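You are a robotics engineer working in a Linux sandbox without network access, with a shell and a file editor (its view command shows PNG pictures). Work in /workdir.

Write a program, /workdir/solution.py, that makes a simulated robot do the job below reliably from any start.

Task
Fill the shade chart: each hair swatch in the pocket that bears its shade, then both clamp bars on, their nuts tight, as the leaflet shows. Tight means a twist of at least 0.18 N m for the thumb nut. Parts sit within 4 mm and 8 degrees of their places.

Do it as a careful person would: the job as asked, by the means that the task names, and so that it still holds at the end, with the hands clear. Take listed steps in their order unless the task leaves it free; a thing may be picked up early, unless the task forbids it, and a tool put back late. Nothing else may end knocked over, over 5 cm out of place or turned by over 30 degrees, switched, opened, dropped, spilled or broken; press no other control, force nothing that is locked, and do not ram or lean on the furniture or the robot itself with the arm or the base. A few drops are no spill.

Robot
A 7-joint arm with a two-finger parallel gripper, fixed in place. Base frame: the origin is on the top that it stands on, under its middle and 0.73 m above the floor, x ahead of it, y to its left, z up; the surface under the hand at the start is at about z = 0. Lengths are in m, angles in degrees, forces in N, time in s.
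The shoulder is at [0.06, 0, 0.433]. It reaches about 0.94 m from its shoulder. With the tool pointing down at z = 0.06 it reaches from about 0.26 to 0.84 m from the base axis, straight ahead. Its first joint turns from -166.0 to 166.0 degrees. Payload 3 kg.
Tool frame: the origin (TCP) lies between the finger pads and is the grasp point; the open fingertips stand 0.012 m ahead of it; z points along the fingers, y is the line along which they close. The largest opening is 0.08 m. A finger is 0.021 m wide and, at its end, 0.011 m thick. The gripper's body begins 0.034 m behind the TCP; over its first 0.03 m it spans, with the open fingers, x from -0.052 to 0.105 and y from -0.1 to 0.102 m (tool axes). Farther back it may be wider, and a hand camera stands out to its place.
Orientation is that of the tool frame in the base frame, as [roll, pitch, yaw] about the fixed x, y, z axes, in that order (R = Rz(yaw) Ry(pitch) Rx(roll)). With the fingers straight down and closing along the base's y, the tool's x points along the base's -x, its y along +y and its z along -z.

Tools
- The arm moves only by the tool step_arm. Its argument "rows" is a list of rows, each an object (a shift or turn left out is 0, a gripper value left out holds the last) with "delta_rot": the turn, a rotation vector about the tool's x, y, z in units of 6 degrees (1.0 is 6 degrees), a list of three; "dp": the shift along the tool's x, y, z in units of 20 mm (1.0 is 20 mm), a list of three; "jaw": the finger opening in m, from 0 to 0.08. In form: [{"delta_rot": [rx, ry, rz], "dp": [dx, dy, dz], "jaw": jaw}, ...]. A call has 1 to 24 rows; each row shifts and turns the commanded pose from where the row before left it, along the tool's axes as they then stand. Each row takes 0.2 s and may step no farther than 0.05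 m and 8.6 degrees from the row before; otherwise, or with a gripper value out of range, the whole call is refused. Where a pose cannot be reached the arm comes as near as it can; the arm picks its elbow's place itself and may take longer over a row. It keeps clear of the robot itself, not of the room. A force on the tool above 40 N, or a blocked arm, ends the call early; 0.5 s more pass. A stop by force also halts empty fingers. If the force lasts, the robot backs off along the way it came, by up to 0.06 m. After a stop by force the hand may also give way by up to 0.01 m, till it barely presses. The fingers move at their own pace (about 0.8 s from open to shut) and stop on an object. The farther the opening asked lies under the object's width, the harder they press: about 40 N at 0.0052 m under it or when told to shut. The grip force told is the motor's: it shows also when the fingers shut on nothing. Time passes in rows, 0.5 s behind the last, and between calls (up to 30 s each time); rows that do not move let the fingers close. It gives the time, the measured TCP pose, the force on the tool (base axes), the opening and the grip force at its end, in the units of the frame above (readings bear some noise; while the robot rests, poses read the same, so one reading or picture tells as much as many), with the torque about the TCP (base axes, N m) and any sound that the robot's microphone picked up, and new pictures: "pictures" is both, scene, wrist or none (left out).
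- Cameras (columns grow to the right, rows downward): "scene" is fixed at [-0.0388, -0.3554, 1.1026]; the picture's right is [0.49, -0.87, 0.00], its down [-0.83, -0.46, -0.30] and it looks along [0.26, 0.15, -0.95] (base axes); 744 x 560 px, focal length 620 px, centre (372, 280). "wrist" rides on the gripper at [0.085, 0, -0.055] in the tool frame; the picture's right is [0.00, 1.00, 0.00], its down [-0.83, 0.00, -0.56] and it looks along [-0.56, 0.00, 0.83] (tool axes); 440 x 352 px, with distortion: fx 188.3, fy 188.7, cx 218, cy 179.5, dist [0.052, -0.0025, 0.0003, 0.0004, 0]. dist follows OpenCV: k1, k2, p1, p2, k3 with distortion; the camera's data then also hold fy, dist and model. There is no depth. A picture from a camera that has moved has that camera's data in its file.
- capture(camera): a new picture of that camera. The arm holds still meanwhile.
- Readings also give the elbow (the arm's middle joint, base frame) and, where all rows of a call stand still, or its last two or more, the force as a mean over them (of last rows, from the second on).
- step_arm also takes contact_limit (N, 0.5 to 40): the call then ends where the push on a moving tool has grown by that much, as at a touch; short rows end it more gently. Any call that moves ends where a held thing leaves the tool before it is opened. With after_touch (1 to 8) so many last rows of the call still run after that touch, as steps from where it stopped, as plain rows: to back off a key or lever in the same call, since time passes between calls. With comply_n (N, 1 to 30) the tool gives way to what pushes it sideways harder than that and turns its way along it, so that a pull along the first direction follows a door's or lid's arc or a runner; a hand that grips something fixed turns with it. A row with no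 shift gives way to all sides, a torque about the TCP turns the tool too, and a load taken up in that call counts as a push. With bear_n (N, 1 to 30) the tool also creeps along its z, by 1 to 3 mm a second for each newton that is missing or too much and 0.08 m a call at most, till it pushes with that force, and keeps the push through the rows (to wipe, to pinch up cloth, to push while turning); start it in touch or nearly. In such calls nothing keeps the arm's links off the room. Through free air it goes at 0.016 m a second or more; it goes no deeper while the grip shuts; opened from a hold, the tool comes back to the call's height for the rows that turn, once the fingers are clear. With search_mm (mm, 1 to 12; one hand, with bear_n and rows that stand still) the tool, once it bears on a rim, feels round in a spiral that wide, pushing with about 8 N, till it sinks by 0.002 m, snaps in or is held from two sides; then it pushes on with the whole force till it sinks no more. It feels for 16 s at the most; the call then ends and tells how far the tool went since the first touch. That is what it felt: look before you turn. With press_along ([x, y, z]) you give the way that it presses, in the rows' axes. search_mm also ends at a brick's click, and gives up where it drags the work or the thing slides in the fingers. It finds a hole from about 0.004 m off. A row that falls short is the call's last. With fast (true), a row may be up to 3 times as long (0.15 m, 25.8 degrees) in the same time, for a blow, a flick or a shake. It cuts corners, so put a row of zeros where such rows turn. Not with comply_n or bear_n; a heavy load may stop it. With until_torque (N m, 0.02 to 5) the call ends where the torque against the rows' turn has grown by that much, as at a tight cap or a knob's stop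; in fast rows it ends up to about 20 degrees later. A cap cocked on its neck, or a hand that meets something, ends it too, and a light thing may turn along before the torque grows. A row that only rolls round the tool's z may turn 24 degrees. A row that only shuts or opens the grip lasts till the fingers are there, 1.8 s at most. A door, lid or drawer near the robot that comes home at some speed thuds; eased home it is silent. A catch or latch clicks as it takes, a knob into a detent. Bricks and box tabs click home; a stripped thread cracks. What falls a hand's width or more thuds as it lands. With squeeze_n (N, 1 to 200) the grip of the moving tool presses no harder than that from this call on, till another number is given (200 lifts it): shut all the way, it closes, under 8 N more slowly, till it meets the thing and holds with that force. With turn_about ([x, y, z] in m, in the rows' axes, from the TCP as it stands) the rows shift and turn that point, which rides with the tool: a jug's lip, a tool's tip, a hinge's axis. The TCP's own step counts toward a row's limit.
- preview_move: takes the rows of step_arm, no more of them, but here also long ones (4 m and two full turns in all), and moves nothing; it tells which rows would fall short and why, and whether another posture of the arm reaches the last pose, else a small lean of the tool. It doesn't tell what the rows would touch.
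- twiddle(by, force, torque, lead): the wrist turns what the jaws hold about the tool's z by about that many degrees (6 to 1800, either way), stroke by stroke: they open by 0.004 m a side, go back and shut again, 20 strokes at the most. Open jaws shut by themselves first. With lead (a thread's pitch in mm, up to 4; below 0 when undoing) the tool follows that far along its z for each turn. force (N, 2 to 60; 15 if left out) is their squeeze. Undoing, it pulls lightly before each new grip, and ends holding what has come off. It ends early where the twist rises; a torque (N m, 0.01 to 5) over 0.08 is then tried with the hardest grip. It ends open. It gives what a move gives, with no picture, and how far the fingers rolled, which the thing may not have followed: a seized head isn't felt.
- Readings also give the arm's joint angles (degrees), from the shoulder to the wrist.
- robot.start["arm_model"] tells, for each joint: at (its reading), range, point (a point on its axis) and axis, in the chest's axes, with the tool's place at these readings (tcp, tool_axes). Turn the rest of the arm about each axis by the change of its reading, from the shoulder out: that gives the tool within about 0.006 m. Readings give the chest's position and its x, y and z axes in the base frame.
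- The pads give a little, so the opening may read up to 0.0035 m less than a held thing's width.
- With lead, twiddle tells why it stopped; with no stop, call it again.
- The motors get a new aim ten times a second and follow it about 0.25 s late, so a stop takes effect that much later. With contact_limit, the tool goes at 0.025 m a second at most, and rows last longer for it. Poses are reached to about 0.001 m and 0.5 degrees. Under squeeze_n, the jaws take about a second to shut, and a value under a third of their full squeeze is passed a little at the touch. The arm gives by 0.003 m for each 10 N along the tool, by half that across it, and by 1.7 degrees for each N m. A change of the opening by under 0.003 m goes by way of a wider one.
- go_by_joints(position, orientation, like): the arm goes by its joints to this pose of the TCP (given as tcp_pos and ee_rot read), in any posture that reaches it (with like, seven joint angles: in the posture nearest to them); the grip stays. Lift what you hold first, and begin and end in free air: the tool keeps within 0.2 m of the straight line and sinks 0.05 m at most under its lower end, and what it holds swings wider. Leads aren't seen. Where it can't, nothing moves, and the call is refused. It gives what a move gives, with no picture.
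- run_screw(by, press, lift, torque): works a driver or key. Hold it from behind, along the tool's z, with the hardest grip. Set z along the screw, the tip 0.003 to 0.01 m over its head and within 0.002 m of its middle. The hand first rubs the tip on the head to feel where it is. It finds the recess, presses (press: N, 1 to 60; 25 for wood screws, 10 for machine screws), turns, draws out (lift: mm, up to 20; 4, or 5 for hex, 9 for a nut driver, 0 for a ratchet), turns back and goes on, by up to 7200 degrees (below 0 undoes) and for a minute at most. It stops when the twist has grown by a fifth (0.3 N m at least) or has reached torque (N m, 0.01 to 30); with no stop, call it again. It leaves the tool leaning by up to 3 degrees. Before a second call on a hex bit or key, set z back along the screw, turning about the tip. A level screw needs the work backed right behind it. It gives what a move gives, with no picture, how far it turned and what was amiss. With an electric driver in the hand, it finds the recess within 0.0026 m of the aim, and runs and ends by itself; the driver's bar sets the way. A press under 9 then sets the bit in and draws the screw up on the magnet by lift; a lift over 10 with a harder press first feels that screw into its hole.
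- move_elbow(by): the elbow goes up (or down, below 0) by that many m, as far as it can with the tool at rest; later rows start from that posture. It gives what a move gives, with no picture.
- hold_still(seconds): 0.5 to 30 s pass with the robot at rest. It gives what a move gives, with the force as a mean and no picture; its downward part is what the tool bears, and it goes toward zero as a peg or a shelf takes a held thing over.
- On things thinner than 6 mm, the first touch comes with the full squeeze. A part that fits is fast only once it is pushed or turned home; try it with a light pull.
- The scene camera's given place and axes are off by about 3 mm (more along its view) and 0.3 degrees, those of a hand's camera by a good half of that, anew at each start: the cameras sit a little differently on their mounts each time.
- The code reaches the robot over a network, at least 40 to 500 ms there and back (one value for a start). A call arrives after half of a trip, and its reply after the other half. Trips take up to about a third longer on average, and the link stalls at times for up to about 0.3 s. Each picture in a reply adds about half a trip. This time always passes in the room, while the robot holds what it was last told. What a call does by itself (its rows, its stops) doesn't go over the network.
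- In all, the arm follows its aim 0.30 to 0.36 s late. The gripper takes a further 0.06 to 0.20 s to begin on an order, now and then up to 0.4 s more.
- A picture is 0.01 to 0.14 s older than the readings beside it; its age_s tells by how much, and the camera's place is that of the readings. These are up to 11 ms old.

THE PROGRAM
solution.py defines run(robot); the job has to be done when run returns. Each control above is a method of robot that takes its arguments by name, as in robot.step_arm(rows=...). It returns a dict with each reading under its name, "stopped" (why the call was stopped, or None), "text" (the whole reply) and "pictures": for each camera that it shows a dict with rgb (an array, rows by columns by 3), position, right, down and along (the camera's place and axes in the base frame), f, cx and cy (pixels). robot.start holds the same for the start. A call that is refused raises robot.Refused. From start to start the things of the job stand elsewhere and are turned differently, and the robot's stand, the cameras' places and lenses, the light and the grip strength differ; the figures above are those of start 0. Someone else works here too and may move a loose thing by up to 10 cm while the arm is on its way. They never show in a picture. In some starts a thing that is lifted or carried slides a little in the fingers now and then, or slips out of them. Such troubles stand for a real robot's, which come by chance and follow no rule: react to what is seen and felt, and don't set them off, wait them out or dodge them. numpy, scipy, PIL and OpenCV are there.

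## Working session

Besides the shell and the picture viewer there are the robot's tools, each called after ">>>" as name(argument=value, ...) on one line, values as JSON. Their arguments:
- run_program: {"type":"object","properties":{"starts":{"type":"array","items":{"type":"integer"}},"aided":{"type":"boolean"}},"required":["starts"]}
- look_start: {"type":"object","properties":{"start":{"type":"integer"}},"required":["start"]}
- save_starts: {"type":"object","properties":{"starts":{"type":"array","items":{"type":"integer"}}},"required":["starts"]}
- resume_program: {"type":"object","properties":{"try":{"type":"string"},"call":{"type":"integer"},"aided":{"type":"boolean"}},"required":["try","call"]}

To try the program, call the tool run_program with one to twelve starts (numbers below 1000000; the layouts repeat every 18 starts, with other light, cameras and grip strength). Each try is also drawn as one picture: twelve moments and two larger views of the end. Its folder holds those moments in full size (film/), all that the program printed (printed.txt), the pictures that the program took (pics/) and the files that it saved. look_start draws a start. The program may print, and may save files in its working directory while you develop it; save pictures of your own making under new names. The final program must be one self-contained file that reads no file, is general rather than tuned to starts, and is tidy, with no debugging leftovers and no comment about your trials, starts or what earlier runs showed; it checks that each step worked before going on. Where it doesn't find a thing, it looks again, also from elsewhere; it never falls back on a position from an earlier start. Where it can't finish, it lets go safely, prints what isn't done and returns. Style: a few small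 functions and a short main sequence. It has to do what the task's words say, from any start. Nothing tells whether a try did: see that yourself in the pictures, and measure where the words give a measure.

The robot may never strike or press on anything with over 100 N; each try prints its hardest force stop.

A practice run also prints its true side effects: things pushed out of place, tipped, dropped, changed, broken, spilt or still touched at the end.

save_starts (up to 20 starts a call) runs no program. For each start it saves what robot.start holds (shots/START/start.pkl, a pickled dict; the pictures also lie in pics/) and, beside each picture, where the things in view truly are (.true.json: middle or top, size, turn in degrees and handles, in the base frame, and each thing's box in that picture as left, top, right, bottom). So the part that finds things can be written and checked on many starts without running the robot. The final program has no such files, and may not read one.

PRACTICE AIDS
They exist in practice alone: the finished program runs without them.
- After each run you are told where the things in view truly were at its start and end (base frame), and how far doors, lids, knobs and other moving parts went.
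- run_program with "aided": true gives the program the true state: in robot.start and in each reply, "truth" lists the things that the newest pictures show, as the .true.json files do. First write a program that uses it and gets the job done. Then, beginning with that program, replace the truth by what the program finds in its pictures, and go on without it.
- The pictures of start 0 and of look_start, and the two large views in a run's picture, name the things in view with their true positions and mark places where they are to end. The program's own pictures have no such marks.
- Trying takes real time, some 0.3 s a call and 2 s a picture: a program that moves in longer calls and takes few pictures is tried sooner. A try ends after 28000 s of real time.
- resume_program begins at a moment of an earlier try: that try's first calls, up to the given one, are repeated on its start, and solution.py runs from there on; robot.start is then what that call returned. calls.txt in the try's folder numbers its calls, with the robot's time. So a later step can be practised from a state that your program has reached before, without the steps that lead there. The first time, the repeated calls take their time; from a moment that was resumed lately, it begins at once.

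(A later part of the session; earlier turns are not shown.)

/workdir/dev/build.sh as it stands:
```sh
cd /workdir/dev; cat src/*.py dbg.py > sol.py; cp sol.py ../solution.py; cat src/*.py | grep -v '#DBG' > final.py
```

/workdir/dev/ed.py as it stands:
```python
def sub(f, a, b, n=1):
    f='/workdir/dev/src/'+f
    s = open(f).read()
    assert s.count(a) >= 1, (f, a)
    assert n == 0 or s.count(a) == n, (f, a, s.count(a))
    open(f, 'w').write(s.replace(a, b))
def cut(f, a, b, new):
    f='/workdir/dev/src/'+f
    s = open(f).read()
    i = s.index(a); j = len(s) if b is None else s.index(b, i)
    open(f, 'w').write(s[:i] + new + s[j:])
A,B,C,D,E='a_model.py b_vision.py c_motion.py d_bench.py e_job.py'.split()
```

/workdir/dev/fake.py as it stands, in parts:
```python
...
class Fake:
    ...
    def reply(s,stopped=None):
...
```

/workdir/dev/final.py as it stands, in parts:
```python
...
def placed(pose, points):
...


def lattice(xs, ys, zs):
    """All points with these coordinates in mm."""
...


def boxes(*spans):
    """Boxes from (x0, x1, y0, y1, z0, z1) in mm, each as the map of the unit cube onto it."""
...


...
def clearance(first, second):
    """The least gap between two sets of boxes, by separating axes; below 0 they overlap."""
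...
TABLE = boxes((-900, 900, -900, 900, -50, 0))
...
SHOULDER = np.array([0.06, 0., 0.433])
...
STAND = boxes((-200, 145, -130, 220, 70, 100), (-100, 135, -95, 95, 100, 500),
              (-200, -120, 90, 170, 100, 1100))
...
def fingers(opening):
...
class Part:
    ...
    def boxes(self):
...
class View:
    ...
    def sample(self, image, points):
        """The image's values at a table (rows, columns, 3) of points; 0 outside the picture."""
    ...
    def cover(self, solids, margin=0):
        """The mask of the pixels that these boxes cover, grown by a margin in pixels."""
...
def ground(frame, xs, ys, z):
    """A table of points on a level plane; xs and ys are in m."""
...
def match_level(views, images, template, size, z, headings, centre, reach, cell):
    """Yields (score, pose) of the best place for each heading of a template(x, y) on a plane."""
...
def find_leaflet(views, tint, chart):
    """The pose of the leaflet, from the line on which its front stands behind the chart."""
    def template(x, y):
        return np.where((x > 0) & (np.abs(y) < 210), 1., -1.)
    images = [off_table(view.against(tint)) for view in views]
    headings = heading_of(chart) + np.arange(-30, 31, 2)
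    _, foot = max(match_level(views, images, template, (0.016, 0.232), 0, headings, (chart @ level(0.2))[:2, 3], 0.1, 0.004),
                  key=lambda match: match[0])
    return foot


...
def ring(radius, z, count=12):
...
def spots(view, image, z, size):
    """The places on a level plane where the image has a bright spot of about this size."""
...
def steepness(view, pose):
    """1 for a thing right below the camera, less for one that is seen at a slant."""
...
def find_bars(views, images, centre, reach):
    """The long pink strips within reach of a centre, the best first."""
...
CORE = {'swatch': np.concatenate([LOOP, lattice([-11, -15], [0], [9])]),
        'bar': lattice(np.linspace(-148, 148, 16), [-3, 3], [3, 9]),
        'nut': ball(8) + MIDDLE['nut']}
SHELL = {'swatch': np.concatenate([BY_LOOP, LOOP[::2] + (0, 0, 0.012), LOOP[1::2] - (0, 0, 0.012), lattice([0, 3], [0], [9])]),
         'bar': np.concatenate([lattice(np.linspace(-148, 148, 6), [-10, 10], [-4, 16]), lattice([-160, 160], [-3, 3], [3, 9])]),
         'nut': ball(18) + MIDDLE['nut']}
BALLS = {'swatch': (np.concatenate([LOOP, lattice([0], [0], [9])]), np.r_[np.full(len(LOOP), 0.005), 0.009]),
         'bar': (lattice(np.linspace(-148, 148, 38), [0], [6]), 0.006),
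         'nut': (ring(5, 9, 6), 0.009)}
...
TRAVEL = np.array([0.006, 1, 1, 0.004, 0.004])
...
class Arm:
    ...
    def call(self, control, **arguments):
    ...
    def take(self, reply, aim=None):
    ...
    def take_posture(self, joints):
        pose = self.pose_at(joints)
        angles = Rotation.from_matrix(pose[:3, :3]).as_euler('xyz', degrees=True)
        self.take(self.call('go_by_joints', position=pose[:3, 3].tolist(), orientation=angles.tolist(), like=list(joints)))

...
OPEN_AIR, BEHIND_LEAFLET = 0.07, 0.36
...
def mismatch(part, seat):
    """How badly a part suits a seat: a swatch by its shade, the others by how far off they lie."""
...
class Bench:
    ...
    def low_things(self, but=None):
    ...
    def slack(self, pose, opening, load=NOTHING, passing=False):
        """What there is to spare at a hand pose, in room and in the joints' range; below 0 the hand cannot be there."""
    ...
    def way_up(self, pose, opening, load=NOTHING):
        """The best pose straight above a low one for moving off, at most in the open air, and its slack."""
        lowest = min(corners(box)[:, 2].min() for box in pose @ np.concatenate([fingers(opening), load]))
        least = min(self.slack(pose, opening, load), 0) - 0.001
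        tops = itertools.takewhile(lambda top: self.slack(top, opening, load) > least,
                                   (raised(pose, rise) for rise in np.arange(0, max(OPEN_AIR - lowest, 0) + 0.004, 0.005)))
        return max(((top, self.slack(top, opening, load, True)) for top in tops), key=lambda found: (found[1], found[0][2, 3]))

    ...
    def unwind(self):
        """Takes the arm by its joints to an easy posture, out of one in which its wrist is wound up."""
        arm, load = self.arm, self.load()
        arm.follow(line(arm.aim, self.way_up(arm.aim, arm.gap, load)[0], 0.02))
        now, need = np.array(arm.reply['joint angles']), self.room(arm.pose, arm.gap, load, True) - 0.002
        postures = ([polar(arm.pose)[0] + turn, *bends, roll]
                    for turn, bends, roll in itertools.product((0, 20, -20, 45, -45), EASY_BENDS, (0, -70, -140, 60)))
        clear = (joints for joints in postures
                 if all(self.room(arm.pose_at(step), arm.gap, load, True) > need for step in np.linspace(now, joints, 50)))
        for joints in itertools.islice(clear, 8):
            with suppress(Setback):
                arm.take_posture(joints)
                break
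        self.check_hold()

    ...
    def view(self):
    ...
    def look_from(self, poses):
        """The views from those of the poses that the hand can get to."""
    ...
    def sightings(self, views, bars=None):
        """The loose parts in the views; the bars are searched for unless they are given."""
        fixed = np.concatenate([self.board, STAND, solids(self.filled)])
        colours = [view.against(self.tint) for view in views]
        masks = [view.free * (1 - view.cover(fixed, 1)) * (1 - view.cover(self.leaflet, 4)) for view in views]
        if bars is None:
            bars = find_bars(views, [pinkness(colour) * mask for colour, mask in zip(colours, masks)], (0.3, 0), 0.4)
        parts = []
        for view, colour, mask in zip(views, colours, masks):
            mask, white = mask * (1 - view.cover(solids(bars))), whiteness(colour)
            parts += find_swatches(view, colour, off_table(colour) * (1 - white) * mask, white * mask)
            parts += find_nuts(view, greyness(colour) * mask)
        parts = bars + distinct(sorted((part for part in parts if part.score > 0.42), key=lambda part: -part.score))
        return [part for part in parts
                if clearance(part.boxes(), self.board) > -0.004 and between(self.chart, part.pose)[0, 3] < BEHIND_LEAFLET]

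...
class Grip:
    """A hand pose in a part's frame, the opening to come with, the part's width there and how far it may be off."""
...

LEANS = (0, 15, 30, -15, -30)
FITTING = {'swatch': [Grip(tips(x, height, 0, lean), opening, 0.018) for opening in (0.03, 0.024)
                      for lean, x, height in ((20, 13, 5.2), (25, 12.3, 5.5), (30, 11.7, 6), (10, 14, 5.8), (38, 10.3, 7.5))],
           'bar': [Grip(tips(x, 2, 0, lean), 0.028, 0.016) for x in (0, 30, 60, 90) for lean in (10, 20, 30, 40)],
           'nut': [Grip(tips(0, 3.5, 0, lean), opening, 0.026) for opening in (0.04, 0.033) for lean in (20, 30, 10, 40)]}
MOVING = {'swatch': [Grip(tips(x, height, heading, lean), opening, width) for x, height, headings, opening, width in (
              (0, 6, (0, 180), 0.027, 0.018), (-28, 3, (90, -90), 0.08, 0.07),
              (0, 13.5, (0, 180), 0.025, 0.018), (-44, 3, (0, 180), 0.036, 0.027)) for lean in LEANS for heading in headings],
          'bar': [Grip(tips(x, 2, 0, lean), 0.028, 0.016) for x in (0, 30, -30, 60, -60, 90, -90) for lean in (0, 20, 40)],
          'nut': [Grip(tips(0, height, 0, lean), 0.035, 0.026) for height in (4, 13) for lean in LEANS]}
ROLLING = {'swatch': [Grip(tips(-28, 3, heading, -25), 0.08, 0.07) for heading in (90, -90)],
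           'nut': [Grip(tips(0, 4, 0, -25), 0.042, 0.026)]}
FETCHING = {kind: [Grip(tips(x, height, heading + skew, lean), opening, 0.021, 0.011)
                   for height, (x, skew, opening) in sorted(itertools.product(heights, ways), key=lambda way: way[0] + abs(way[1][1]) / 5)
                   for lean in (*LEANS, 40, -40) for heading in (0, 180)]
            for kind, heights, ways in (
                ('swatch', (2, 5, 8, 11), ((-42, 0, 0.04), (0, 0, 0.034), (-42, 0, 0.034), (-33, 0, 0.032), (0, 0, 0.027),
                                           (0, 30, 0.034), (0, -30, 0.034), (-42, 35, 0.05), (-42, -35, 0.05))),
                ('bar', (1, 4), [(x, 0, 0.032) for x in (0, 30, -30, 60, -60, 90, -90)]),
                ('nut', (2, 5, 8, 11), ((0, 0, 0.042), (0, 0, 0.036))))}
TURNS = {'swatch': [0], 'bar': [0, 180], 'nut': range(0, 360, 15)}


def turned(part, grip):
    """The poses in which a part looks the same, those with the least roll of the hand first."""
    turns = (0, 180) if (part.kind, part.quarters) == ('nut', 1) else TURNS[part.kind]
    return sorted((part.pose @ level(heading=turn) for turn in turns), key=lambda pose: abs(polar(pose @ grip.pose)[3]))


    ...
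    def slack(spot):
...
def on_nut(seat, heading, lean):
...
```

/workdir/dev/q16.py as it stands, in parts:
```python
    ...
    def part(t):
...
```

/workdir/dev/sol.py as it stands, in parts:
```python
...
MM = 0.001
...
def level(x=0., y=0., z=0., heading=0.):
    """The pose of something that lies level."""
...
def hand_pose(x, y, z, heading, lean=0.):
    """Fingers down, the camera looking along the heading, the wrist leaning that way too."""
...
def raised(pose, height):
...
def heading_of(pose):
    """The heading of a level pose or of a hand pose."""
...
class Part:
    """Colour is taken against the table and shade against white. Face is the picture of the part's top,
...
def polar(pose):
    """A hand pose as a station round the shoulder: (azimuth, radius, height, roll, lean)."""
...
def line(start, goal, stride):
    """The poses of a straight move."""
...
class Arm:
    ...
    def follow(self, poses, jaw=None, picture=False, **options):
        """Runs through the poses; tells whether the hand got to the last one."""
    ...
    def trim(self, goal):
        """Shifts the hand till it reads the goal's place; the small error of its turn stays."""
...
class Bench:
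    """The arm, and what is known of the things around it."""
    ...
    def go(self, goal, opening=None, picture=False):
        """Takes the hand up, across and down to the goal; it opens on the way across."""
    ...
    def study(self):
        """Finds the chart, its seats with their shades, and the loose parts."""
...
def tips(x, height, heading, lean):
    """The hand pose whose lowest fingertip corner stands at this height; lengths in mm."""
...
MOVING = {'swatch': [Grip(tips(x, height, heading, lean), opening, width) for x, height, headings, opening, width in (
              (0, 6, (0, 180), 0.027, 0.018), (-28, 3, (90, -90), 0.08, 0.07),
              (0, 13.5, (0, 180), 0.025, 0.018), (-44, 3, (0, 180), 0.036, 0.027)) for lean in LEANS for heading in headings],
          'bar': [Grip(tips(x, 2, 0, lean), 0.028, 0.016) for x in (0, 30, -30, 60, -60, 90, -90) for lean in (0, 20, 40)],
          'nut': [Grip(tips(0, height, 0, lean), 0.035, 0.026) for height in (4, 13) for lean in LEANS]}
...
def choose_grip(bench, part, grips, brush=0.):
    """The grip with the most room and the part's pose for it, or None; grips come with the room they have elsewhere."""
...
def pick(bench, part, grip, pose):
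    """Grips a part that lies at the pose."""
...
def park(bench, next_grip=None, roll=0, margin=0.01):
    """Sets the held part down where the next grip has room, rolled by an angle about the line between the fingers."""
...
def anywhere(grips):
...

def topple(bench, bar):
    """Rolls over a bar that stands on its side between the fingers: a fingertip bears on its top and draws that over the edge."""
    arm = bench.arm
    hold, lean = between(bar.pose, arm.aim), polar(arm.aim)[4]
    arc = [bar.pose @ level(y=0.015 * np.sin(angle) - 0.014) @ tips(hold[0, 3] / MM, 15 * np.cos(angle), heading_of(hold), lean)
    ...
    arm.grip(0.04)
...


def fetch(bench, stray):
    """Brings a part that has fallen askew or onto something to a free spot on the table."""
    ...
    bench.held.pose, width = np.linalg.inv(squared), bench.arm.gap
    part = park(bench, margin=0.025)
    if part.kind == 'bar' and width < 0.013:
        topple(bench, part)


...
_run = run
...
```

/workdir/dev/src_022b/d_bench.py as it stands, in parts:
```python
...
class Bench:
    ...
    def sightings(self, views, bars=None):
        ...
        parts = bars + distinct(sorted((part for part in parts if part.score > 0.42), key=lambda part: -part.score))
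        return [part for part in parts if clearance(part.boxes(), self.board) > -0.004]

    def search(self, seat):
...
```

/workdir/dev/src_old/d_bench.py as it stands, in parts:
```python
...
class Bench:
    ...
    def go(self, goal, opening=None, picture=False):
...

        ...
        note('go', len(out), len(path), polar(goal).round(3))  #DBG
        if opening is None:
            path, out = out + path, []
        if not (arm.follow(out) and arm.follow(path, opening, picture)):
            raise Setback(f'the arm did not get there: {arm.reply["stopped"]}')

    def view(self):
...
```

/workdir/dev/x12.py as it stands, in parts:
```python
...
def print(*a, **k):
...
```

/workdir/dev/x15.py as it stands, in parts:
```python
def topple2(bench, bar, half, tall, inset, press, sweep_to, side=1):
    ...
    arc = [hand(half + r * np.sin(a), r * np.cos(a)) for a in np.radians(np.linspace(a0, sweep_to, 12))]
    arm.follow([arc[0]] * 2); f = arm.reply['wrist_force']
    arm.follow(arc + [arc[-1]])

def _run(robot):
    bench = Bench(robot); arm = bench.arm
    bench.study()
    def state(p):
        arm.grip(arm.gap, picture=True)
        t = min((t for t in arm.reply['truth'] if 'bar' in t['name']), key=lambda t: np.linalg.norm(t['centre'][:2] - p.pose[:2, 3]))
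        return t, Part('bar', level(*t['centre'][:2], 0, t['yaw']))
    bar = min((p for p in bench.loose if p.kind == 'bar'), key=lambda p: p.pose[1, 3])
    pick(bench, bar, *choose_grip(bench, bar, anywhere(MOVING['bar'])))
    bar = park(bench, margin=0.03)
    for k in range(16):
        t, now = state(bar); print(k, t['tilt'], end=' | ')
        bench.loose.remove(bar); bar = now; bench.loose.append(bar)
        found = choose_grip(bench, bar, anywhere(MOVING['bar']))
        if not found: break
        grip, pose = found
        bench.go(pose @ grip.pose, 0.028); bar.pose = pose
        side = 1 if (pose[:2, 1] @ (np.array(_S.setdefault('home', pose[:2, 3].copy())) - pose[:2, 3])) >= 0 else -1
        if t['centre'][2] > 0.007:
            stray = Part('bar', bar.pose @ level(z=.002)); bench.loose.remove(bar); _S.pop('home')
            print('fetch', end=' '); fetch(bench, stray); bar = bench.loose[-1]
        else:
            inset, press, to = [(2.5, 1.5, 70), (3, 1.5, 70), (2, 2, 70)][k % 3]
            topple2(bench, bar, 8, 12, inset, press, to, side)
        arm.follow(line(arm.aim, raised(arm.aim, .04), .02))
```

View /workdir/runs/030_start39/film.png

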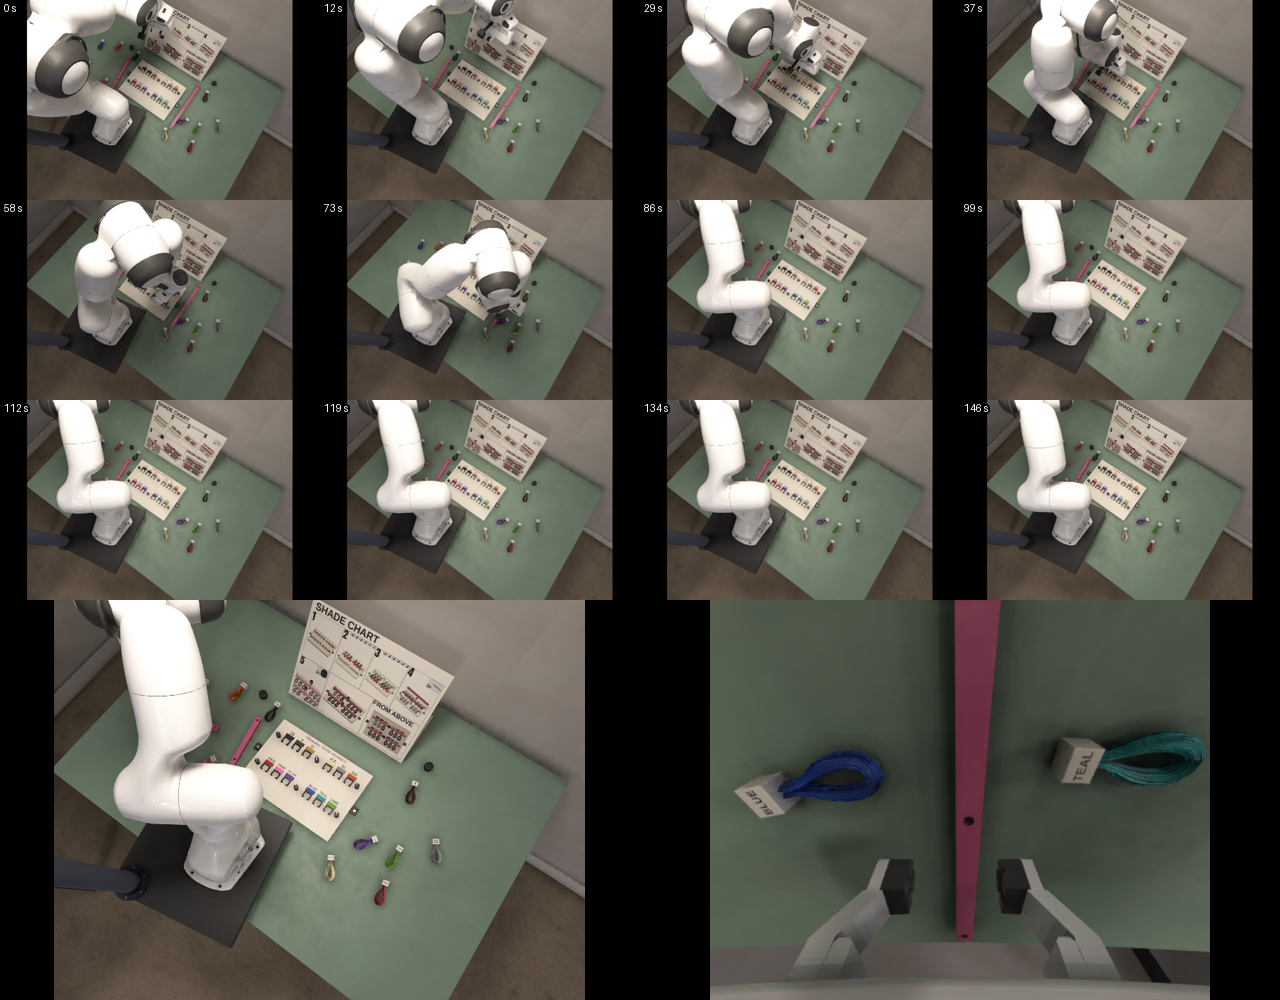

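```bash
cd /workdir/dev; python - <<'X'
from ed import *
cut(E,'def topple(','def fetch(','''def topple(arm):
    """Rolls over a bar that stands on its side between the fingers: a fingertip bears on its top and draws that over the edge."""
    bar, lean = level(*arm.pose[:2, 3], 0, heading_of(arm.pose)), polar(arm.aim)[4]
    arc = [bar @ level(y=RAD * MM * np.sin(angle) - 0.014) @ tips(0, RAD * np.cos(angle), 0, lean)
           for angle in np.radians(np.linspace(A0, A1, 14))]
    above = raised(arc[0], 0.005)
    arm.follow(line(arm.aim, raised(arm.aim, 0.02), 0.005))
    arm.grip(0.04)
    arm.follow(line(arm.aim, above, 0.005))
    arm.trim(above)
    arm.follow(line(above, arc[0], 0.001) + arc)


''')
sub(E,'topple(bench, part)','topple(arm)')
sub(E,'''    part = park(bench, margin=0.025)
    if part.kind == 'bar' and width < 0.013:
        topple(arm)''','''    park(bench, margin=0.025)
    if stray.kind == 'bar' and width < 0.013:
        topple(bench.arm)''')
X
sh build.sh
python - <<'E'
s=open('/workdir/dev/x15.py').read()
a=s.index('def _run')
s=s[:a].replace("arm.follow([arc[0]] * 2)","arm.follow(line(arm.aim, arc[0], .001))")+'''def _run(robot):
    global RAD, A0, A1
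    bench = Bench(robot); arm = bench.arm
    bench.study()
    def state(p):
        bench.go(p.pose @ hand_pose(0, 0, .16, 0 if abs(polar(p.pose @ hand_pose(0, 0, 0, 0))[3]) < 90 else 180), picture=True)
        t = min((t for t in arm.reply['truth'] if 'bar' in t['name']), key=lambda t: np.linalg.norm(t['centre'][:2] - p.pose[:2, 3]))
        return t, Part('bar', level(*t['centre'][:2], 0, t['yaw']))
    bar = min((p for p in bench.loose if p.kind == 'bar'), key=lambda p: p.pose[1, 3])
    pick(bench, bar, *choose_grip(bench, bar, anywhere(MOVING['bar'])))
    bar = park(bench, margin=0.03)
    n = int(abs(bench.chart[0, 3]) * 1e7) % 6
    for k in range(26):
        t, now = state(bar); print(t['tilt'], end=' | ')
        bench.loose.remove(bar); bar = now; bench.loose.append(bar)
        found = choose_grip(bench, bar, anywhere(MOVING['bar']))
        if not found: break
        grip, pose = found
        bar.pose = pose
        if t['centre'][2] > 0.007:
            n += 1
            RAD, A0, A1 = [(15, -6, 55), (15, -12, 55), (15.3, -18, 55), (14, -6, 70), (14, -12, 70), (14.3, -18, 70)][n % 6]
            stray = Part('bar', bar.pose @ level(z=.002)); bench.loose.remove(bar)
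            print(f'T{n % 6}', end=' '); fetch(bench, stray); bar = bench.loose[-1]
        else:
            bench.go(pose @ grip.pose, 0.028)
            topple2(bench, bar, 8, 12, 2.5, 1.5, 70, (-1) ** k)
        arm.follow(line(arm.aim, raised(arm.aim, .04), .02))
'''
open('/workdir/dev/x15.py','w').write(s)
E
cat sol.py x15.py > ../solution.py
```

```text
(no output)
```

>>> run_program(starts=[41,23,5], aided=true)

```text
start 41: the program ran to its end; ended at 217 s after 115 calls; force stops 0; side effects: none; picture: runs/031_start41/film.png
truly, at the start (base frame, m): black hair swatch middle [0.43, 0.132, 0.009], turned -114.0 degrees; brown hair swatch middle [0.326, -0.375, 0.009], turned -104.0 degrees; gold hair swatch middle [0.252, 0.259, 0.009], turned -110.0 degrees; cream hair swatch middle [0.158, -0.325, 0.009], turned -91.0 degrees; grey hair swatch middle [0.282, -0.512, 0.009], turned -128.0 degrees; orange hair swatch middle [0.391, 0.228, 0.009], turned -99.0 degrees; red hair swatch middle [0.049, -0.448, 0.009], turned -90.0 degrees; pink hair swatch middle [0.306, 0.159, 0.009], turned -114.0 degrees; purple hair swatch middle [0.378, -0.468, 0.009], turned -121.0 degrees; blue hair swatch middle [0.481, 0.255, 0.009], turned -102.0 degrees; green hair swatch middle [0.191, -0.432, 0.009], turned -111.0 degrees; clamp bar middle [0.358, 0.119, 0.006], turned -10.0 degrees; clamp bar middle [0.28, -0.31, 0.006], turned -10.0 degrees; thumb nut middle [0.534, 0.142, 0.009], turned -100.0 degrees; thumb nut middle [0.438, -0.435, 0.009], turned -112.0 degrees; leaflet middle [0.593, -0.145, 0.133], turned -100.0 degrees
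truly, at the end (base frame, m): 
0 | 0 | 0 | 0 | 0 | 90 | T1  _run
    t, now = state(bar); print(t['tilt'], end=' | ')
             ~~~~~^^^^^
  File "solution.py", line 1644, in state
    t = min((t for t in arm.reply['truth'] if 'bar' in t['name']), key=lambda t: np.linalg.norm(t['centre'][:2] - p.pose[:2, 3]))
ValueError: min() iterable argument is empty

start 23: the program ran to its end; ended at 719 s after 428 calls; force stops 0; side effects: none; picture: runs/031_start23/film.png
truly, at the start (base frame, m): black hair swatch middle [0.43, 0.132, 0.009], turned -114.0 degrees; brown hair swatch middle [0.326, -0.375, 0.009], turned -104.0 degrees; gold hair swatch middle [0.252, 0.259, 0.009], turned -110.0 degrees; cream hair swatch middle [0.158, -0.325, 0.009], turned -91.0 degrees; grey hair swatch middle [0.282, -0.512, 0.009], turned -128.0 degrees; orange hair swatch middle [0.391, 0.228, 0.009], turned -99.0 degrees; red hair swatch middle [0.049, -0.448, 0.009], turned -90.0 degrees; pink hair swatch middle [0.306, 0.159, 0.009], turned -114.0 degrees; purple hair swatch middle [0.377, -0.468, 0.009], turned -122.0 degrees; blue hair swatch middle [0.481, 0.255, 0.009], turned -102.0 degrees; teal hair swatch middle [0.187, 0.332, 0.009], turned -88.0 degrees; green hair swatch middle [0.191, -0.432, 0.009], turned -111.0 degrees; clamp bar middle [0.358, 0.119, 0.006], turned -10.0 degrees; clamp bar middle [0.279, -0.31, 0.006], turned -10.0 degrees; thumb nut middle [0.534, 0.142, 0.009], turned -100.0 degrees; thumb nut middle [0.438, -0.435, 0.009], turned -112.0 degrees
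truly, at the end (base frame, m): black hair swatch middle [0.43, 0.132, 0.009], turned -114.0 degrees; brown hair swatch middle [0.326, -0.375, 0.009], turned -104.0 degrees; gold hair swatch middle [0.252, 0.259, 0.009], turned -110.0 degrees; cream hair swatch middle [0.158, -0.325, 0.009], turned -91.0 degrees; grey hair swatch middle [0.282, -0.512, 0.009], turned -128.0 degrees; orange hair swatch middle [0.391, 0.228, 0.009], turned -99.0 degrees; red hair swatch middle [0.049, -0.448, 0.009], turned -90.0 degrees; pink hair swatch middle [0.306, 0.159, 0.009], turned -114.0 degrees; purple hair swatch middle [0.377, -0.468, 0.009], turned -122.0 degrees; blue hair swatch middle [0.481, 0.255, 0.009], turned -102.0 degrees; teal hair swatch middle [0.187, 0.332, 0.009], turned -88.0 degrees; green hair swatch middle [0.191, -0.432, 0.009], turned -111.0 degrees; clamp bar middle [0.358, 0.119, 0.006], turned -10.0 degrees; clamp bar middle [0.028, -0.296, 0.008], turned -127.0 degrees; thumb nut middle [0.534, 0.142, 0.009], turned -100.0 degrees; thumb nut middle [0.438, -0.435, 0.009], turned -112.0 degrees
0 | 90 | T2 90 | T3 180 | 90 | T4 180 | 180 | 90 | T5 0 | 0 | 90 | T0 0 | 0 | 90 | T1 180 | 90 | T2 90 | T3 0 | 90 | T4 90 | T5 0 | 0 | 90 | T0 90 | T1 0 | 0 |

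start 5: the program ran to its end; ended at 360 s after 199 calls; force stops 0; side effects: none; picture: runs/031_start5/film.png
truly, at the start (base frame, m): black hair swatch middle [0.43, 0.132, 0.009], turned -114.0 degrees; brown hair swatch middle [0.326, -0.375, 0.009], turned -104.0 degrees; gold hair swatch middle [0.252, 0.259, 0.009], turned -110.0 degrees; cream hair swatch middle [0.158, -0.325, 0.009], turned -91.0 degrees; grey hair swatch middle [0.282, -0.512, 0.009], turned -128.0 degrees; orange hair swatch middle [0.391, 0.228, 0.009], turned -99.0 degrees; red hair swatch middle [0.049, -0.448, 0.009], turned -90.0 degrees; pink hair swatch middle [0.306, 0.159, 0.009], turned -114.0 degrees; purple hair swatch middle [0.377, -0.468, 0.009], turned -122.0 degrees; blue hair swatch middle [0.481, 0.255, 0.009], turned -102.0 degrees; green hair swatch middle [0.191, -0.432, 0.009], turned -111.0 degrees; clamp bar middle [0.358, 0.119, 0.006], turned -10.0 degrees; clamp bar middle [0.279, -0.31, 0.006], turned -10.0 degrees; thumb nut middle [0.534, 0.142, 0.009], turned -100.0 degrees; thumb nut middle [0.438, -0.435, 0.009], turned -112.0 degrees; leaflet middle [0.593, -0.145, 0.133], turned -100.0 degrees
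truly, at the end (base frame, m): 
0 | 0 | 0 | 0 | 0 | 0 | 0 | 90 | T3 180 | 90 | T4 0 | 90 | T5  _run
    t, now = state(bar); print(t['tilt'], end=' | ')
             ~~~~~^^^^^
  File "solution.py", line 1644, in state
    t = min((t for t in arm.reply['truth'] if 'bar' in t['name']), key=lambda t: np.linalg.norm(t['centre'][:2] - p.pose[:2, 3]))
ValueError: min() iterable argument is empty
```

```bash
cd /workdir/dev; python - <<'X'
from ed import *
sub(E,'''    arc = [bar @ level(y=RAD * MM * np.sin(angle) - 0.014) @ tips(0, RAD * np.cos(angle), 0, lean)
           for angle in np.radians(np.linspace(A0, A1, 14))]
    above = raised(arc[0], 0.005)''','''    arc = [bar @ level(y=0.014 * (np.sin(angle) - 1)) @ tips(0, 14 * np.cos(angle), 0, lean)
           for angle in np.radians(np.linspace(-9, 70, 14))]
    above = raised(arc[0], 0.005)''')
X
sh build.sh; python -m pyflakes final.py 2>&1 | head; python -m pycodestyle --max-line-length=120 final.py 2>&1 | head -3; awk 'length>120{print FILENAME":"FNR": "length}' src/*.py | wc -l; for f in src/*.py; do awk -v f=$f 'length>120 && !/#DBG/{print FNR": "$0}' $f; done
python - <<'X'
import ast,re
s=open('final.py').read();t=ast.parse(s)
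names=set()
for n in ast.walk(t):
    if isinstance(n,(ast.FunctionDef,ast.ClassDef)): names.add(n.name)
    if isinstance(n,ast.Name) and isinstance(n.ctx,ast.Store): names.add(n.id)
    if isinstance(n,ast.alias): names.add(n.asname or n.name)
    if isinstance(n,ast.arg): names.add(n.arg)
print([n for n in names if len(re.findall(r'\b'+n+r'\b',s))<2])
X
```

```text
python3.13: No module named pyflakes
python3.13: No module named pycodestyle
50
137:         yield scores[i, j] / pattern[pattern > 0].sum(), level(*centre, 0, heading) @ level(span[i] + size[0], span[j] + size[1])
156:     rise[(np.abs(steps) > np.maximum(1.5, span * np.abs(scale))) | (map_coordinates(view.free, where, order=1) < 0.99)] = 0
169:     edges += [(lattice([-110, -100, -90, -80, 15, 25, 75, 85, 95, 105], [y], [z]), (0, -np.sign(y), 0)) for y in (y0, y1)]
233:     _, foot = max(match_level(views, images, template, (0.016, 0.232), 0, headings, (chart @ level(0.2))[:2, 3], 0.1, 0.004),
250: BY_LOOP = mirrored([(-17, 11), (-25, 14), (-33, 16.5), (-42, 18), (-51, 17.5), (-59, 14.5), (-65, 9), (-68, 3), (-44, 0)], 8)
327:     for spot in (*spots(view, white, 0.016, 0.016)[:, None] + 0 * ways, *spots(view, hair, 0.009, 0.03)[:, None] + 0.042 * ways):
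354:         hole, rim = (view.sample(view.colour, placed(pose, ring(radius, 18))[None])[..., 0].mean() for radius in (1.5, 6))
356:             best, pose, quarters = (tipped, tipped_pose, 1) if tipped > standing else (standing, pose, 2 * (rim - hole > 0.25))
369:     return [bar] + find_bars(views, [image * (1 - view.cover(bar.boxes(), 3)) for view, image in zip(views, images)], centre, reach)
373:     """The first of each group of sightings that lie on one another; a dark loop can pass for a nut, so nuts give way."""
376:         if all(clearance(part.boxes(), other.boxes()) > -0.007 for other in kept if (other.kind == 'bar') == (part.kind == 'bar')):
386:         image, inside, outside = -view.colour[..., 0], *(np.roll(ring(radius, 18, 72), 6, 0)[:13] for radius in (11.1, 12.5))
400:     shares = [[view.sample(pink, placed(pose, lattice([end * x], [-5, 0, 5], [12]))[None]).mean() for x in (150, 156.5)] for end in (-1, 1)]
430: SHELL = {'swatch': np.concatenate([BY_LOOP, LOOP[::2] + (0, 0, 0.012), LOOP[1::2] - (0, 0, 0.012), lattice([0, 3], [0], [9])]),
431:          'bar': np.concatenate([lattice(np.linspace(-148, 148, 6), [-10, 10], [-4, 16]), lattice([-160, 160], [-3, 3], [3, 9])]),
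465:         self.values *= (zs > self.relief[..., None]) & (area.find_simplex(ground(level(), xs, ys, 0)[..., None, :2]) >= 0)
487:         core, shell, balls = ((points - MIDDLE[kind]) @ turns + places[:, None, :3] for points in (CORE[kind], SHELL[kind], BALLS[kind][0]))
488:         inside, outside = (map_coordinates(self.values, self.cells(points), order=1).mean(1) for points in (core, shell))
81:         target = start + chance.random() * (goal - start) + chance.normal(size=5) * min(0.04 + 0.004 * turn, 0.15) / TRAVEL
170:         self.take(self.call('go_by_joints', position=pose[:3, 3].tolist(), orientation=angles.tolist(), like=list(joints)))
174:         (x, y), (u, v) = (place[:2] - SHOULDER[:2] for place in (placed(self.pose, (0, 0, -0.207)), np.array(self.reply['elbow'])))
196:         self.take(self.call('step_arm', rows=[{}] * 4, bear_n=force, search_mm=width, press_along=(-self.aim[2, :3]).tolist()))
40:         """The room to spare round the hand; only in passing must the fingers and their load keep off the low things too."""
57:                                    (raised(pose, rise) for rise in np.arange(0, max(OPEN_AIR - lowest, 0) + 0.004, 0.005)))
58:         return max(((top, self.slack(top, opening, load, True)) for top in tops), key=lambda found: (found[1], found[0][2, 3]))
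72:         """The poses up from where the hand is, and those from there across and down to the goal; None if there are none."""
100:                  if all(self.room(arm.pose_at(step), arm.gap, load, True) > need for step in np.linspace(now, joints, 50)))
118:         arrived = arm.follow(up + on, None, picture) if opening is None else arm.follow(up) and arm.follow(on, opening, picture)
173:                 if clearance(part.boxes(), self.board) > -0.004 and between(self.chart, part.pose)[0, 3] < BEHIND_LEAFLET]
178:         search = partial(find_stray, views, self.tint, seat, self.low_things(), np.concatenate([self.leaflet, STAND, alike]))
186:                 views += self.look_from(level(*SHOULDER[:2], 0, azimuth) @ hand_pose(max(radius + 0.05, 0.31), side, z, 0, 20)
235:             parts = [part for part in parts if mismatch(part, seat) < 0.45 and min(seats, key=partial(mismatch, part)) is seat]
22:                       for lean, x, height in ((20, 13, 5.2), (25, 12.3, 5.5), (30, 11.7, 6), (10, 14, 5.8), (38, 10.3, 7.5))],
24:            'nut': [Grip(tips(0, 3.5, 0, lean), opening, 0.026) for opening in (0.04, 0.033) for lean in (20, 30, 10, 40)]}
27:               (0, 13.5, (0, 180), 0.025, 0.018), (-44, 3, (0, 180), 0.036, 0.027)) for lean in LEANS for heading in headings],
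28:           'bar': [Grip(tips(x, 2, 0, lean), 0.028, 0.016) for x in (0, 30, -30, 60, -60, 90, -90) for lean in (0, 20, 40)],
33:                    for height, (x, skew, opening) in sorted(itertools.product(heights, ways), key=lambda way: way[0] + abs(way[1][1]) / 5)
36:                 ('swatch', (2, 5, 8, 11), ((-42, 0, 0.04), (0, 0, 0.034), (-42, 0, 0.034), (-33, 0, 0.032), (0, 0, 0.027),
159:     """Rolls over a bar that stands on its side between the fingers: a fingertip bears on its top and draws that over the edge."""
173:     grips = [(grip, 5 * clearance(stray.pose @ grip.pose @ fingers(grip.opening), TABLE)) for grip in FETCHING[stray.kind]]
223:                   *(level(*spot, 0, azimuth + roll) @ hand_pose(0.02, 0, z, 0, 0) for z in (0.12, 0.2) for roll in (0, 90, -90, 180))]
378:     return [arm.aim, *(on_nut(seat, at, lean) for at in np.linspace(now, heading, int(abs(heading - now) / step) + 2)[1:])]
382:     """Turns the nut on step by step with the hardest grip, till it is firm; gives the most twist borne twice running."""
396:     """Screws a nut that stands on its stud down, by strokes about the stud's axis with a light grip, and pulls it tight."""
[]
```

```bash
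cd /workdir/dev; cp -r src src_031; cp final.py final_031.py; python - <<'X'
from ed import *
sub(B,'''        yield scores[i, j] / pattern[pattern > 0].sum(), level(*centre, 0, heading) @ level(span[i] + size[0], span[j] + size[1])''',
'''        pose = level(*centre, 0, heading) @ level(span[i] + size[0], span[j] + size[1])
        yield scores[i, j] / pattern[pattern > 0].sum(), pose''')
sub(B,'''    rise[(np.abs(steps) > np.maximum(1.5, span * np.abs(scale))) | (map_coordinates(view.free, where, order=1) < 0.99)] = 0''',
'''    rise[np.abs(steps) > np.maximum(1.5, span * np.abs(scale))] = 0
    rise[map_coordinates(view.free, where, order=1) < 0.99] = 0''')
sub(B,'''[y], [z]), (0, -np.sign(y), 0)) for y in (y0, y1)]''','''[y], [z]), (0, -np.sign(y), 0))
              for y in (y0, y1)]''')
sub(B,'''    headings = heading_of(chart) + np.arange(-30, 31, 2)
    _, foot = max(match_level(views, images, template, (0.016, 0.232), 0, headings, (chart @ level(0.2))[:2, 3], 0.1, 0.004),
''','''    headings, behind = heading_of(chart) + np.arange(-30, 31, 2), (chart @ level(0.2))[:2, 3]
    _, foot = max(match_level(views, images, template, (0.016, 0.232), 0, headings, behind, 0.1, 0.004),
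''')
sub(B,'''(-51, 17.5), (-59, 14.5), (-65, 9), (-68, 3), (-44, 0)], 8)''','''(-51, 17.5), (-59, 14.5), (-65, 9), (-68, 3),
                    (-44, 0)], 8)''')
sub(B,'''    for spot in (*spots(view, white, 0.016, 0.016)[:, None] + 0 * ways, *spots(view, hair, 0.009, 0.03)[:, None] + 0.042 * ways):
''','''    tags, loops = spots(view, white, 0.016, 0.016)[:, None], spots(view, hair, 0.009, 0.03)[:, None]
    for spot in (*tags + 0 * ways, *loops + 0.042 * ways):
''')
sub(B,'''        hole, rim = (view.sample(view.colour, placed(pose, ring(radius, 18))[None])[..., 0].mean() for radius in (1.5, 6))
''','''        hole, rim = (view.sample(view.colour, placed(pose, ring(radius, 18))[None])[..., 0].mean()
                     for radius in (1.5, 6))
''')
sub(B,'''            best, pose, quarters = (tipped, tipped_pose, 1) if tipped > standing else (standing, pose, 2 * (rim - hole > 0.25))
            yield Part('nut', pose, best * steepness(view, pose), quarters=quarters)''','''            pose, quarters = (tipped_pose, 1) if tipped > standing else (pose, 2 * (rim - hole > 0.25))
            yield Part('nut', pose, max(tipped, standing) * steepness(view, pose), quarters=quarters)''')
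sub(B,'''    return [bar] + find_bars(views, [image * (1 - view.cover(bar.boxes(), 3)) for view, image in zip(views, images)], centre, reach)''',
'''    rest = [image * (1 - view.cover(bar.boxes(), 3)) for view, image in zip(views, images)]
    return [bar] + find_bars(views, rest, centre, reach)''')
sub(B,'''"""The first of each group of sightings that lie on one another; a dark loop can pass for a nut, so nuts give way."""''',
'''"""The first of each group of sightings that lie on one another; nuts give way, as a dark loop can pass for one."""''')
sub(B,'''        if all(clearance(part.boxes(), other.boxes()) > -0.007 for other in kept if (other.kind == 'bar') == (part.kind == 'bar')):
''','''        rivals = (other for other in kept if (other.kind == 'bar') == (part.kind == 'bar'))
        if all(clearance(part.boxes(), other.boxes()) > -0.007 for other in rivals):
''')
sub(B,'''*(np.roll(ring(radius, 18, 72), 6, 0)[:13] for radius in (11.1, 12.5))''','''*(np.roll(ring(r, 18, 72), 6, 0)[:13] for r in (11.1, 12.5))''')
sub(B,'''[None]).mean() for x in (150, 156.5)] for end in (-1, 1)]''','''[None]).mean() for x in (150, 156.5)]
              for end in (-1, 1)]''')
sub(B,'''LOOP[1::2] - (0, 0, 0.012), lattice([0, 3], [0], [9])]),''','''LOOP[1::2] - (0, 0, 0.012),
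                                   lattice([0, 3], [0], [9])]),''')
sub(B,'''[-10, 10], [-4, 16]), lattice([-160, 160], [-3, 3], [3, 9])]),''','''[-10, 10], [-4, 16]),
                                lattice([-160, 160], [-3, 3], [3, 9])]),''')
sub(B,'''        self.values *= (zs > self.relief[..., None]) & (area.find_simplex(ground(level(), xs, ys, 0)[..., None, :2]) >= 0)''',
'''        self.values *= zs > self.relief[..., None]
        self.values *= area.find_simplex(ground(level(), xs, ys, 0)[..., None, :2]) >= 0''')
sub(B,'''places[:, None, :3] for points in (CORE[kind], SHELL[kind], BALLS[kind][0]))''','''places[:, None, :3]
                              for points in (CORE[kind], SHELL[kind], BALLS[kind][0]))''')
sub(B,'''order=1).mean(1) for points in (core, shell))''','''order=1).mean(1)
                           for points in (core, shell))''')
sub(C,'''        target = start + chance.random() * (goal - start) + chance.normal(size=5) * min(0.04 + 0.004 * turn, 0.15) / TRAVEL
        target = target.clip(low, high)''','''        target = start + chance.random() * (goal - start)
        target = (target + chance.normal(size=5) * min(0.04 + 0.004 * turn, 0.15) / TRAVEL).clip(low, high)''')
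sub(C,'''        angles = Rotation.from_matrix(pose[:3, :3]).as_euler('xyz', degrees=True)
        self.take(self.call('go_by_joints', position=pose[:3, 3].tolist(), orientation=angles.tolist(), like=list(joints)))''',
'''        angles = Rotation.from_matrix(pose[:3, :3]).as_euler('xyz', degrees=True).tolist()
        self.take(self.call('go_by_joints', position=pose[:3, 3].tolist(), orientation=angles, like=list(joints)))''')
sub(C,'''        (x, y), (u, v) = (place[:2] - SHOULDER[:2] for place in (placed(self.pose, (0, 0, -0.207)), np.array(self.reply['elbow'])))
''','''        x, y, _ = placed(self.pose, (0, 0, -0.207)) - SHOULDER
        u, v, _ = self.reply['elbow'] - SHOULDER
''')
sub(C,'''        self.take(self.call('step_arm', rows=[{}] * 4, bear_n=force, search_mm=width, press_along=(-self.aim[2, :3]).tolist()))''',
'''        down = (-self.aim[2, :3]).tolist()
        self.take(self.call('step_arm', rows=[{}] * 4, bear_n=force, search_mm=width, press_along=down))''')
sub(D,'''"""The room to spare round the hand; only in passing must the fingers and their load keep off the low things too."""''',
'''"""The room to spare round the hand; in passing, the fingers and their load must keep off the low things too."""''')
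sub(D,'''        tops = itertools.takewhile(lambda top: self.slack(top, opening, load) > least,
                                   (raised(pose, rise) for rise in np.arange(0, max(OPEN_AIR - lowest, 0) + 0.004, 0.005)))
        return max(((top, self.slack(top, opening, load, True)) for top in tops), key=lambda found: (found[1], found[0][2, 3]))''',
'''        above = (raised(pose, rise) for rise in np.arange(0, max(OPEN_AIR - lowest, 0) + 0.004, 0.005))
        tops = itertools.takewhile(lambda top: self.slack(top, opening, load) > least, above)
        return max(((top, self.slack(top, opening, load, True)) for top in tops),
                   key=lambda found: (found[1], found[0][2, 3]))''')
sub(D,'''"""The poses up from where the hand is, and those from there across and down to the goal; None if there are none."""''',
'''"""The poses up from where the hand is, and those from there across and down to the goal; or None."""''')
sub(D,'''load, True) > need for step in np.linspace(now, joints, 50)))''','''load, True) > need
                        for step in np.linspace(now, joints, 50)))''')
sub(D,'''        arrived = arm.follow(up + on, None, picture) if opening is None else arm.follow(up) and arm.follow(on, opening, picture)
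''','''        if opening is None:
            arrived = arm.follow(up + on, None, picture)
        else:
            arrived = arm.follow(up) and arm.follow(on, opening, picture)
''')
sub(D,'''        return [part for part in parts
                if clearance(part.boxes(), self.board) > -0.004 and between''','''        return [part for part in parts if clearance(part.boxes(), self.board) > -0.004
                and between''')
sub(D,'''        search = partial(find_stray, views, self.tint, seat, self.low_things(), np.concatenate([self.leaflet, STAND, alike]))
''','''        hidden = np.concatenate([self.leaflet, STAND, alike])
        search = partial(find_stray, views, self.tint, seat, self.low_things(), hidden)
''')
sub(D,'''            with suppress(Setback):
                views += self.look_from(level(*SHOULDER[:2], 0, azimuth) @ hand_pose(max(radius + 0.05, 0.31), side, z, 0, 20)
''','''            toward = level(*SHOULDER[:2], 0, azimuth)
            with suppress(Setback):
                views += self.look_from(toward @ hand_pose(max(radius + 0.05, 0.31), side, z, 0, 20)
''')
sub(D,'''            parts = [part for part in parts if mismatch(part, seat) < 0.45 and''','''            parts = [part for part in parts
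                     if mismatch(part, seat) < 0.45 and''')
cut(E,"LEANS = (","TURNS = {",'''LEANS = (0, 15, 30, -15, -30)
ALONG_BAR = (0, 30, -30, 60, -60, 90, -90)
ON_TAG = ((20, 13, 5.2), (25, 12.3, 5.5), (30, 11.7, 6), (10, 14, 5.8), (38, 10.3, 7.5))
ON_SWATCH = ((0, 6, (0, 180), 0.027, 0.018), (-28, 3, (90, -90), 0.08, 0.07),
             (0, 13.5, (0, 180), 0.025, 0.018), (-44, 3, (0, 180), 0.036, 0.027))
ON_FALLEN = (('swatch', (2, 5, 8, 11), ((-42, 0, 0.04), (0, 0, 0.034), (-42, 0, 0.034), (-33, 0, 0.032), (0, 0, 0.027),
                                        (0, 30, 0.034), (0, -30, 0.034), (-42, 35, 0.05), (-42, -35, 0.05))),
             ('bar', (1, 4), [(x, 0, 0.032) for x in ALONG_BAR]),
             ('nut', (2, 5, 8, 11), ((0, 0, 0.042), (0, 0, 0.036))))

# The grips for each purpose, the best first.
FITTING = {'swatch': [Grip(tips(x, height, 0, lean), opening, 0.018)
                      for opening in (0.03, 0.024) for lean, x, height in ON_TAG],
           'bar': [Grip(tips(x, 2, 0, lean), 0.028, 0.016) for x in (0, 30, 60, 90) for lean in (10, 20, 30, 40)],
           'nut': [Grip(tips(0, 3.5, 0, lean), opening, 0.026)
                   for opening in (0.04, 0.033) for lean in (20, 30, 10, 40)]}
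MOVING = {'swatch': [Grip(tips(x, height, heading, lean), opening, width)
                     for x, height, headings, opening, width in ON_SWATCH for lean in LEANS for heading in headings],
          'bar': [Grip(tips(x, 2, 0, lean), 0.028, 0.016) for x in ALONG_BAR for lean in (0, 20, 40)],
          'nut': [Grip(tips(0, height, 0, lean), 0.035, 0.026) for height in (4, 13) for lean in LEANS]}
ROLLING = {'swatch': [Grip(tips(-28, 3, heading, -25), 0.08, 0.07) for heading in (90, -90)],
           'nut': [Grip(tips(0, 4, 0, -25), 0.042, 0.026)]}
FETCHING = {kind: [Grip(tips(x, height, heading + skew, lean), opening, 0.021, 0.011)
                   for height, (x, skew, opening) in sorted(itertools.product(heights, ways),
                                                            key=lambda way: way[0] + abs(way[1][1]) / 5)
                   for lean in (*LEANS, 40, -40) for heading in (0, 180)]
            for kind, heights, ways in ON_FALLEN}
''')
sub(E,'''"""Rolls over a bar that stands on its side between the fingers: a fingertip bears on its top and draws that over the edge."""''',
'''"""Lays flat a bar that stands on its side between the fingers: a fingertip bears on its top and draws it over."""''')
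sub(E,'''fingers(grip.opening), TABLE)) for grip in FETCHING[stray.kind]]''','''fingers(grip.opening), TABLE))
             for grip in FETCHING[stray.kind]]''')
sub(E,'''hand_pose(0.02, 0, z, 0, 0) for z in (0.12, 0.2)''','''hand_pose(0.02, 0, z, 0, 0)
                    for z in (0.12, 0.2)''')
sub(E,'''    return [arm.aim, *(on_nut(seat, at, lean) for at in np.linspace(now, heading, int(abs(heading - now) / step) + 2)[1:])]''',
'''    headings = np.linspace(now, heading, int(abs(heading - now) / step) + 2)[1:]
    return [arm.aim, *(on_nut(seat, at, lean) for at in headings)]''')
sub(E,'''"""Turns the nut on step by step with the hardest grip, till it is firm; gives the most twist borne twice running."""''',
'''"""Turns the nut on in steps with the hardest grip till it is firm; gives the most twist borne twice running."""''')
sub(E,'''"""Screws a nut that stands on its stud down, by strokes about the stud's axis with a light grip, and pulls it tight."""''',
'''"""Screws down a nut that stands on its stud, by strokes about the stud with a light grip, and pulls it tight."""''')
X
sh build.sh; awk 'length>120{print FNR": "$0}' final.py; wc -l final.py; python - <<'X'
import final as a, final_031 as b, numpy as np
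for n in ('FITTING','MOVING','ROLLING','FETCHING'):
    for k in getattr(b,n):
        x,y=getattr(a,n)[k],getattr(b,n)[k]
        assert len(x)==len(y) and all(np.allclose(p.pose,q.pose) and (p.opening,p.width,p.play)==(q.opening,q.width,q.play) for p,q in zip(x,y))
print('same')
X
grep -n "note(\|truth\|DBG" final.py; cat fake.py | head -40
```

```text
1589 final.py
same
"""kinematic stand-in for the robot: exercises the planning only"""
import sys,pickle,time,io,contextlib
import numpy as np, sol
from sol import *
L=pickle.load(open('/workdir/dev/layouts.pkl','rb'))
ORDER='black brown gold cream grey orange red pink purple blue teal green'.split()
class Fake:
    class Refused(Exception): pass
    def __init__(s):
        s.pose=hand_pose(.484,.035,.268,0);s.gap=.08;s.roll=0;s.n=0;s.rows=0;s.width=None;s.path=[];s.start=s.reply()
    def reply(s,stopped=None):
        return {'tcp_pos':s.pose[:3,3].tolist(),'ee_rot':Rotation.from_matrix(s.pose[:3,:3]).as_euler('xyz',degrees=True).tolist(),'finger_gap':s.gap,'stopped':stopped,'text':'','joint angles':[0]*6+[-s.roll],'wrist_force':[0,0,0],'ft_torque':[0,0,0],'gripper_force':0,'clock':0,'pictures':{'wrist':{'position':[0,0,0],'right':[1,0,0],'down':[0,1,0],'along':[0,0,1]}}}
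    def step_arm(s,rows,**k):
        s.n+=1;s.rows+=len(rows);assert 1<=len(rows)<=24
        for r in rows:
            d,w=np.array(r.get('dp',[0,0,0]))*.02,np.array(r.get('delta_rot',[0,0,0]))*6;f=3 if k.get('fast') else 1
            assert np.linalg.norm(d)<=.05*f and np.linalg.norm(w)<=8.6*f,(d,w)
            s.pose=s.pose@twist(d,w);s.path.append(s.pose)
            if 'jaw' in r: s.gap=r['jaw'] if r['jaw'] or not s.width else s.width-.001
        return s.reply()
    def preview_move(s,rows): return {'text':'every row is in reach'}
def layout(i,turn=0,shift=(0,0),seed=None):
    chart,lf,parts=L[i];G=level(*shift,0,turn)
    return G@chart,G@lf,[(k,n,G@p) for k,n,p in parts]
def setup(lay):
    chart,lf,parts=lay;robot=Fake();bench=Bench(robot)
    bench.board,bench.leaflet,bench.chart=chart@CHART,lf@level(-.097)@LEAFLET,chart
    bench.loose=[Part(k,p,1,*[np.array([0,ORDER.index(n),0.]) if n else None]*2) for k,n,p in parts]
    bench.table=around([bench.board[0],*solids(bench.loose)],20)
    bench.empty=[Seat('swatch',chart@level(x*MM,y*MM,.01),shade=np.array([0,k,0.]),name=f'swatch {k+1}') for k,(x,y) in enumerate(POCKETS)]
    bench.empty+=[Seat(kind,chart@level(x*MM,0,z,90),name=f'{row} {kind}') for kind,z in (('bar',.029),('nut',.041)) for x,row in zip(ROWS,('far','near'))]
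    return robot,bench
```

```bash
cd /workdir/dev; sed -i "s/'joint angles':\[0\]\*6/'elbow':[.06,0,.75],'joint angles':[0]*6/" fake.py; time python h1.py 0 1 2 3 4 5 6 7 8 9 10 11 12 13 14 15 16 17 2>&1 | cut -c1-160 | tail -22; cp sol.py ../solution.py
```

```text
Still running in the background as job /tmp/bash_jobs.1000/d7cafa29377c (pid 5441).
```

```bash
cat /tmp/bash_jobs.1000/d7cafa29377c/stdout /tmp/bash_jobs.1000/d7cafa29377c/stderr; cd /workdir; cmp solution.py dev/sol.py
```

```text
0 mb7 ms15 ms29 (0,180) (20,130) | 9 2480 34
1 ms21 ms10 ms20 (0,180) (20,130) | 15 2529 33
2 ms10 ms20 ms2 (0,180) (20,125) | 11 2470 29
3 ms0 ms0 ms11 (0,180) (20,130) | 11 2429 29
4 ms0 ms32 ms13 ms0 (0,180) (20,125) | 12 2513 36
5 ms20 ms10 ms20 (0,180) (20,125) | 10 2436 40
6 ms25 (0,180) (30,160) | 9 2303 27
7 ms10 (0,180) (20,135) | 8 2270 26
8 ms25 ms11 ms2 ms10 ms10 ms20 (0,180) (30,155) | 13 2734 56
9 ms10 ms22 ms22 (0,180) (30,150) | 10 2452 41
10 ms20 ms39 ms0 ms11 (0,180) (20,125) | 11 2569 41
11 ms10 ms10 ms10 (0,180) (30,150) | 11 2433 39
12 ms0 ms21 (0,180) (20,125) | 9 2397 30
13 ms10 ms0 ms20 (0,180) (30,150) | 11 2470 29
14 ms0 (0,180) (30,155) | 8 2293 25
15 ms20 ms20 ms14 ms12 (0,180) (20,120) | 13 2558 44
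16 ms21 ms0 ms14 ms14 (0,180) (20,90) | 14 2654 55
17 ms10 ms12 (0,180) (20,125) | 8 2391 33

real	10m48.185s
user	10m42.407s
sys	0m0.231s
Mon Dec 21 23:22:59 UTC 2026
```

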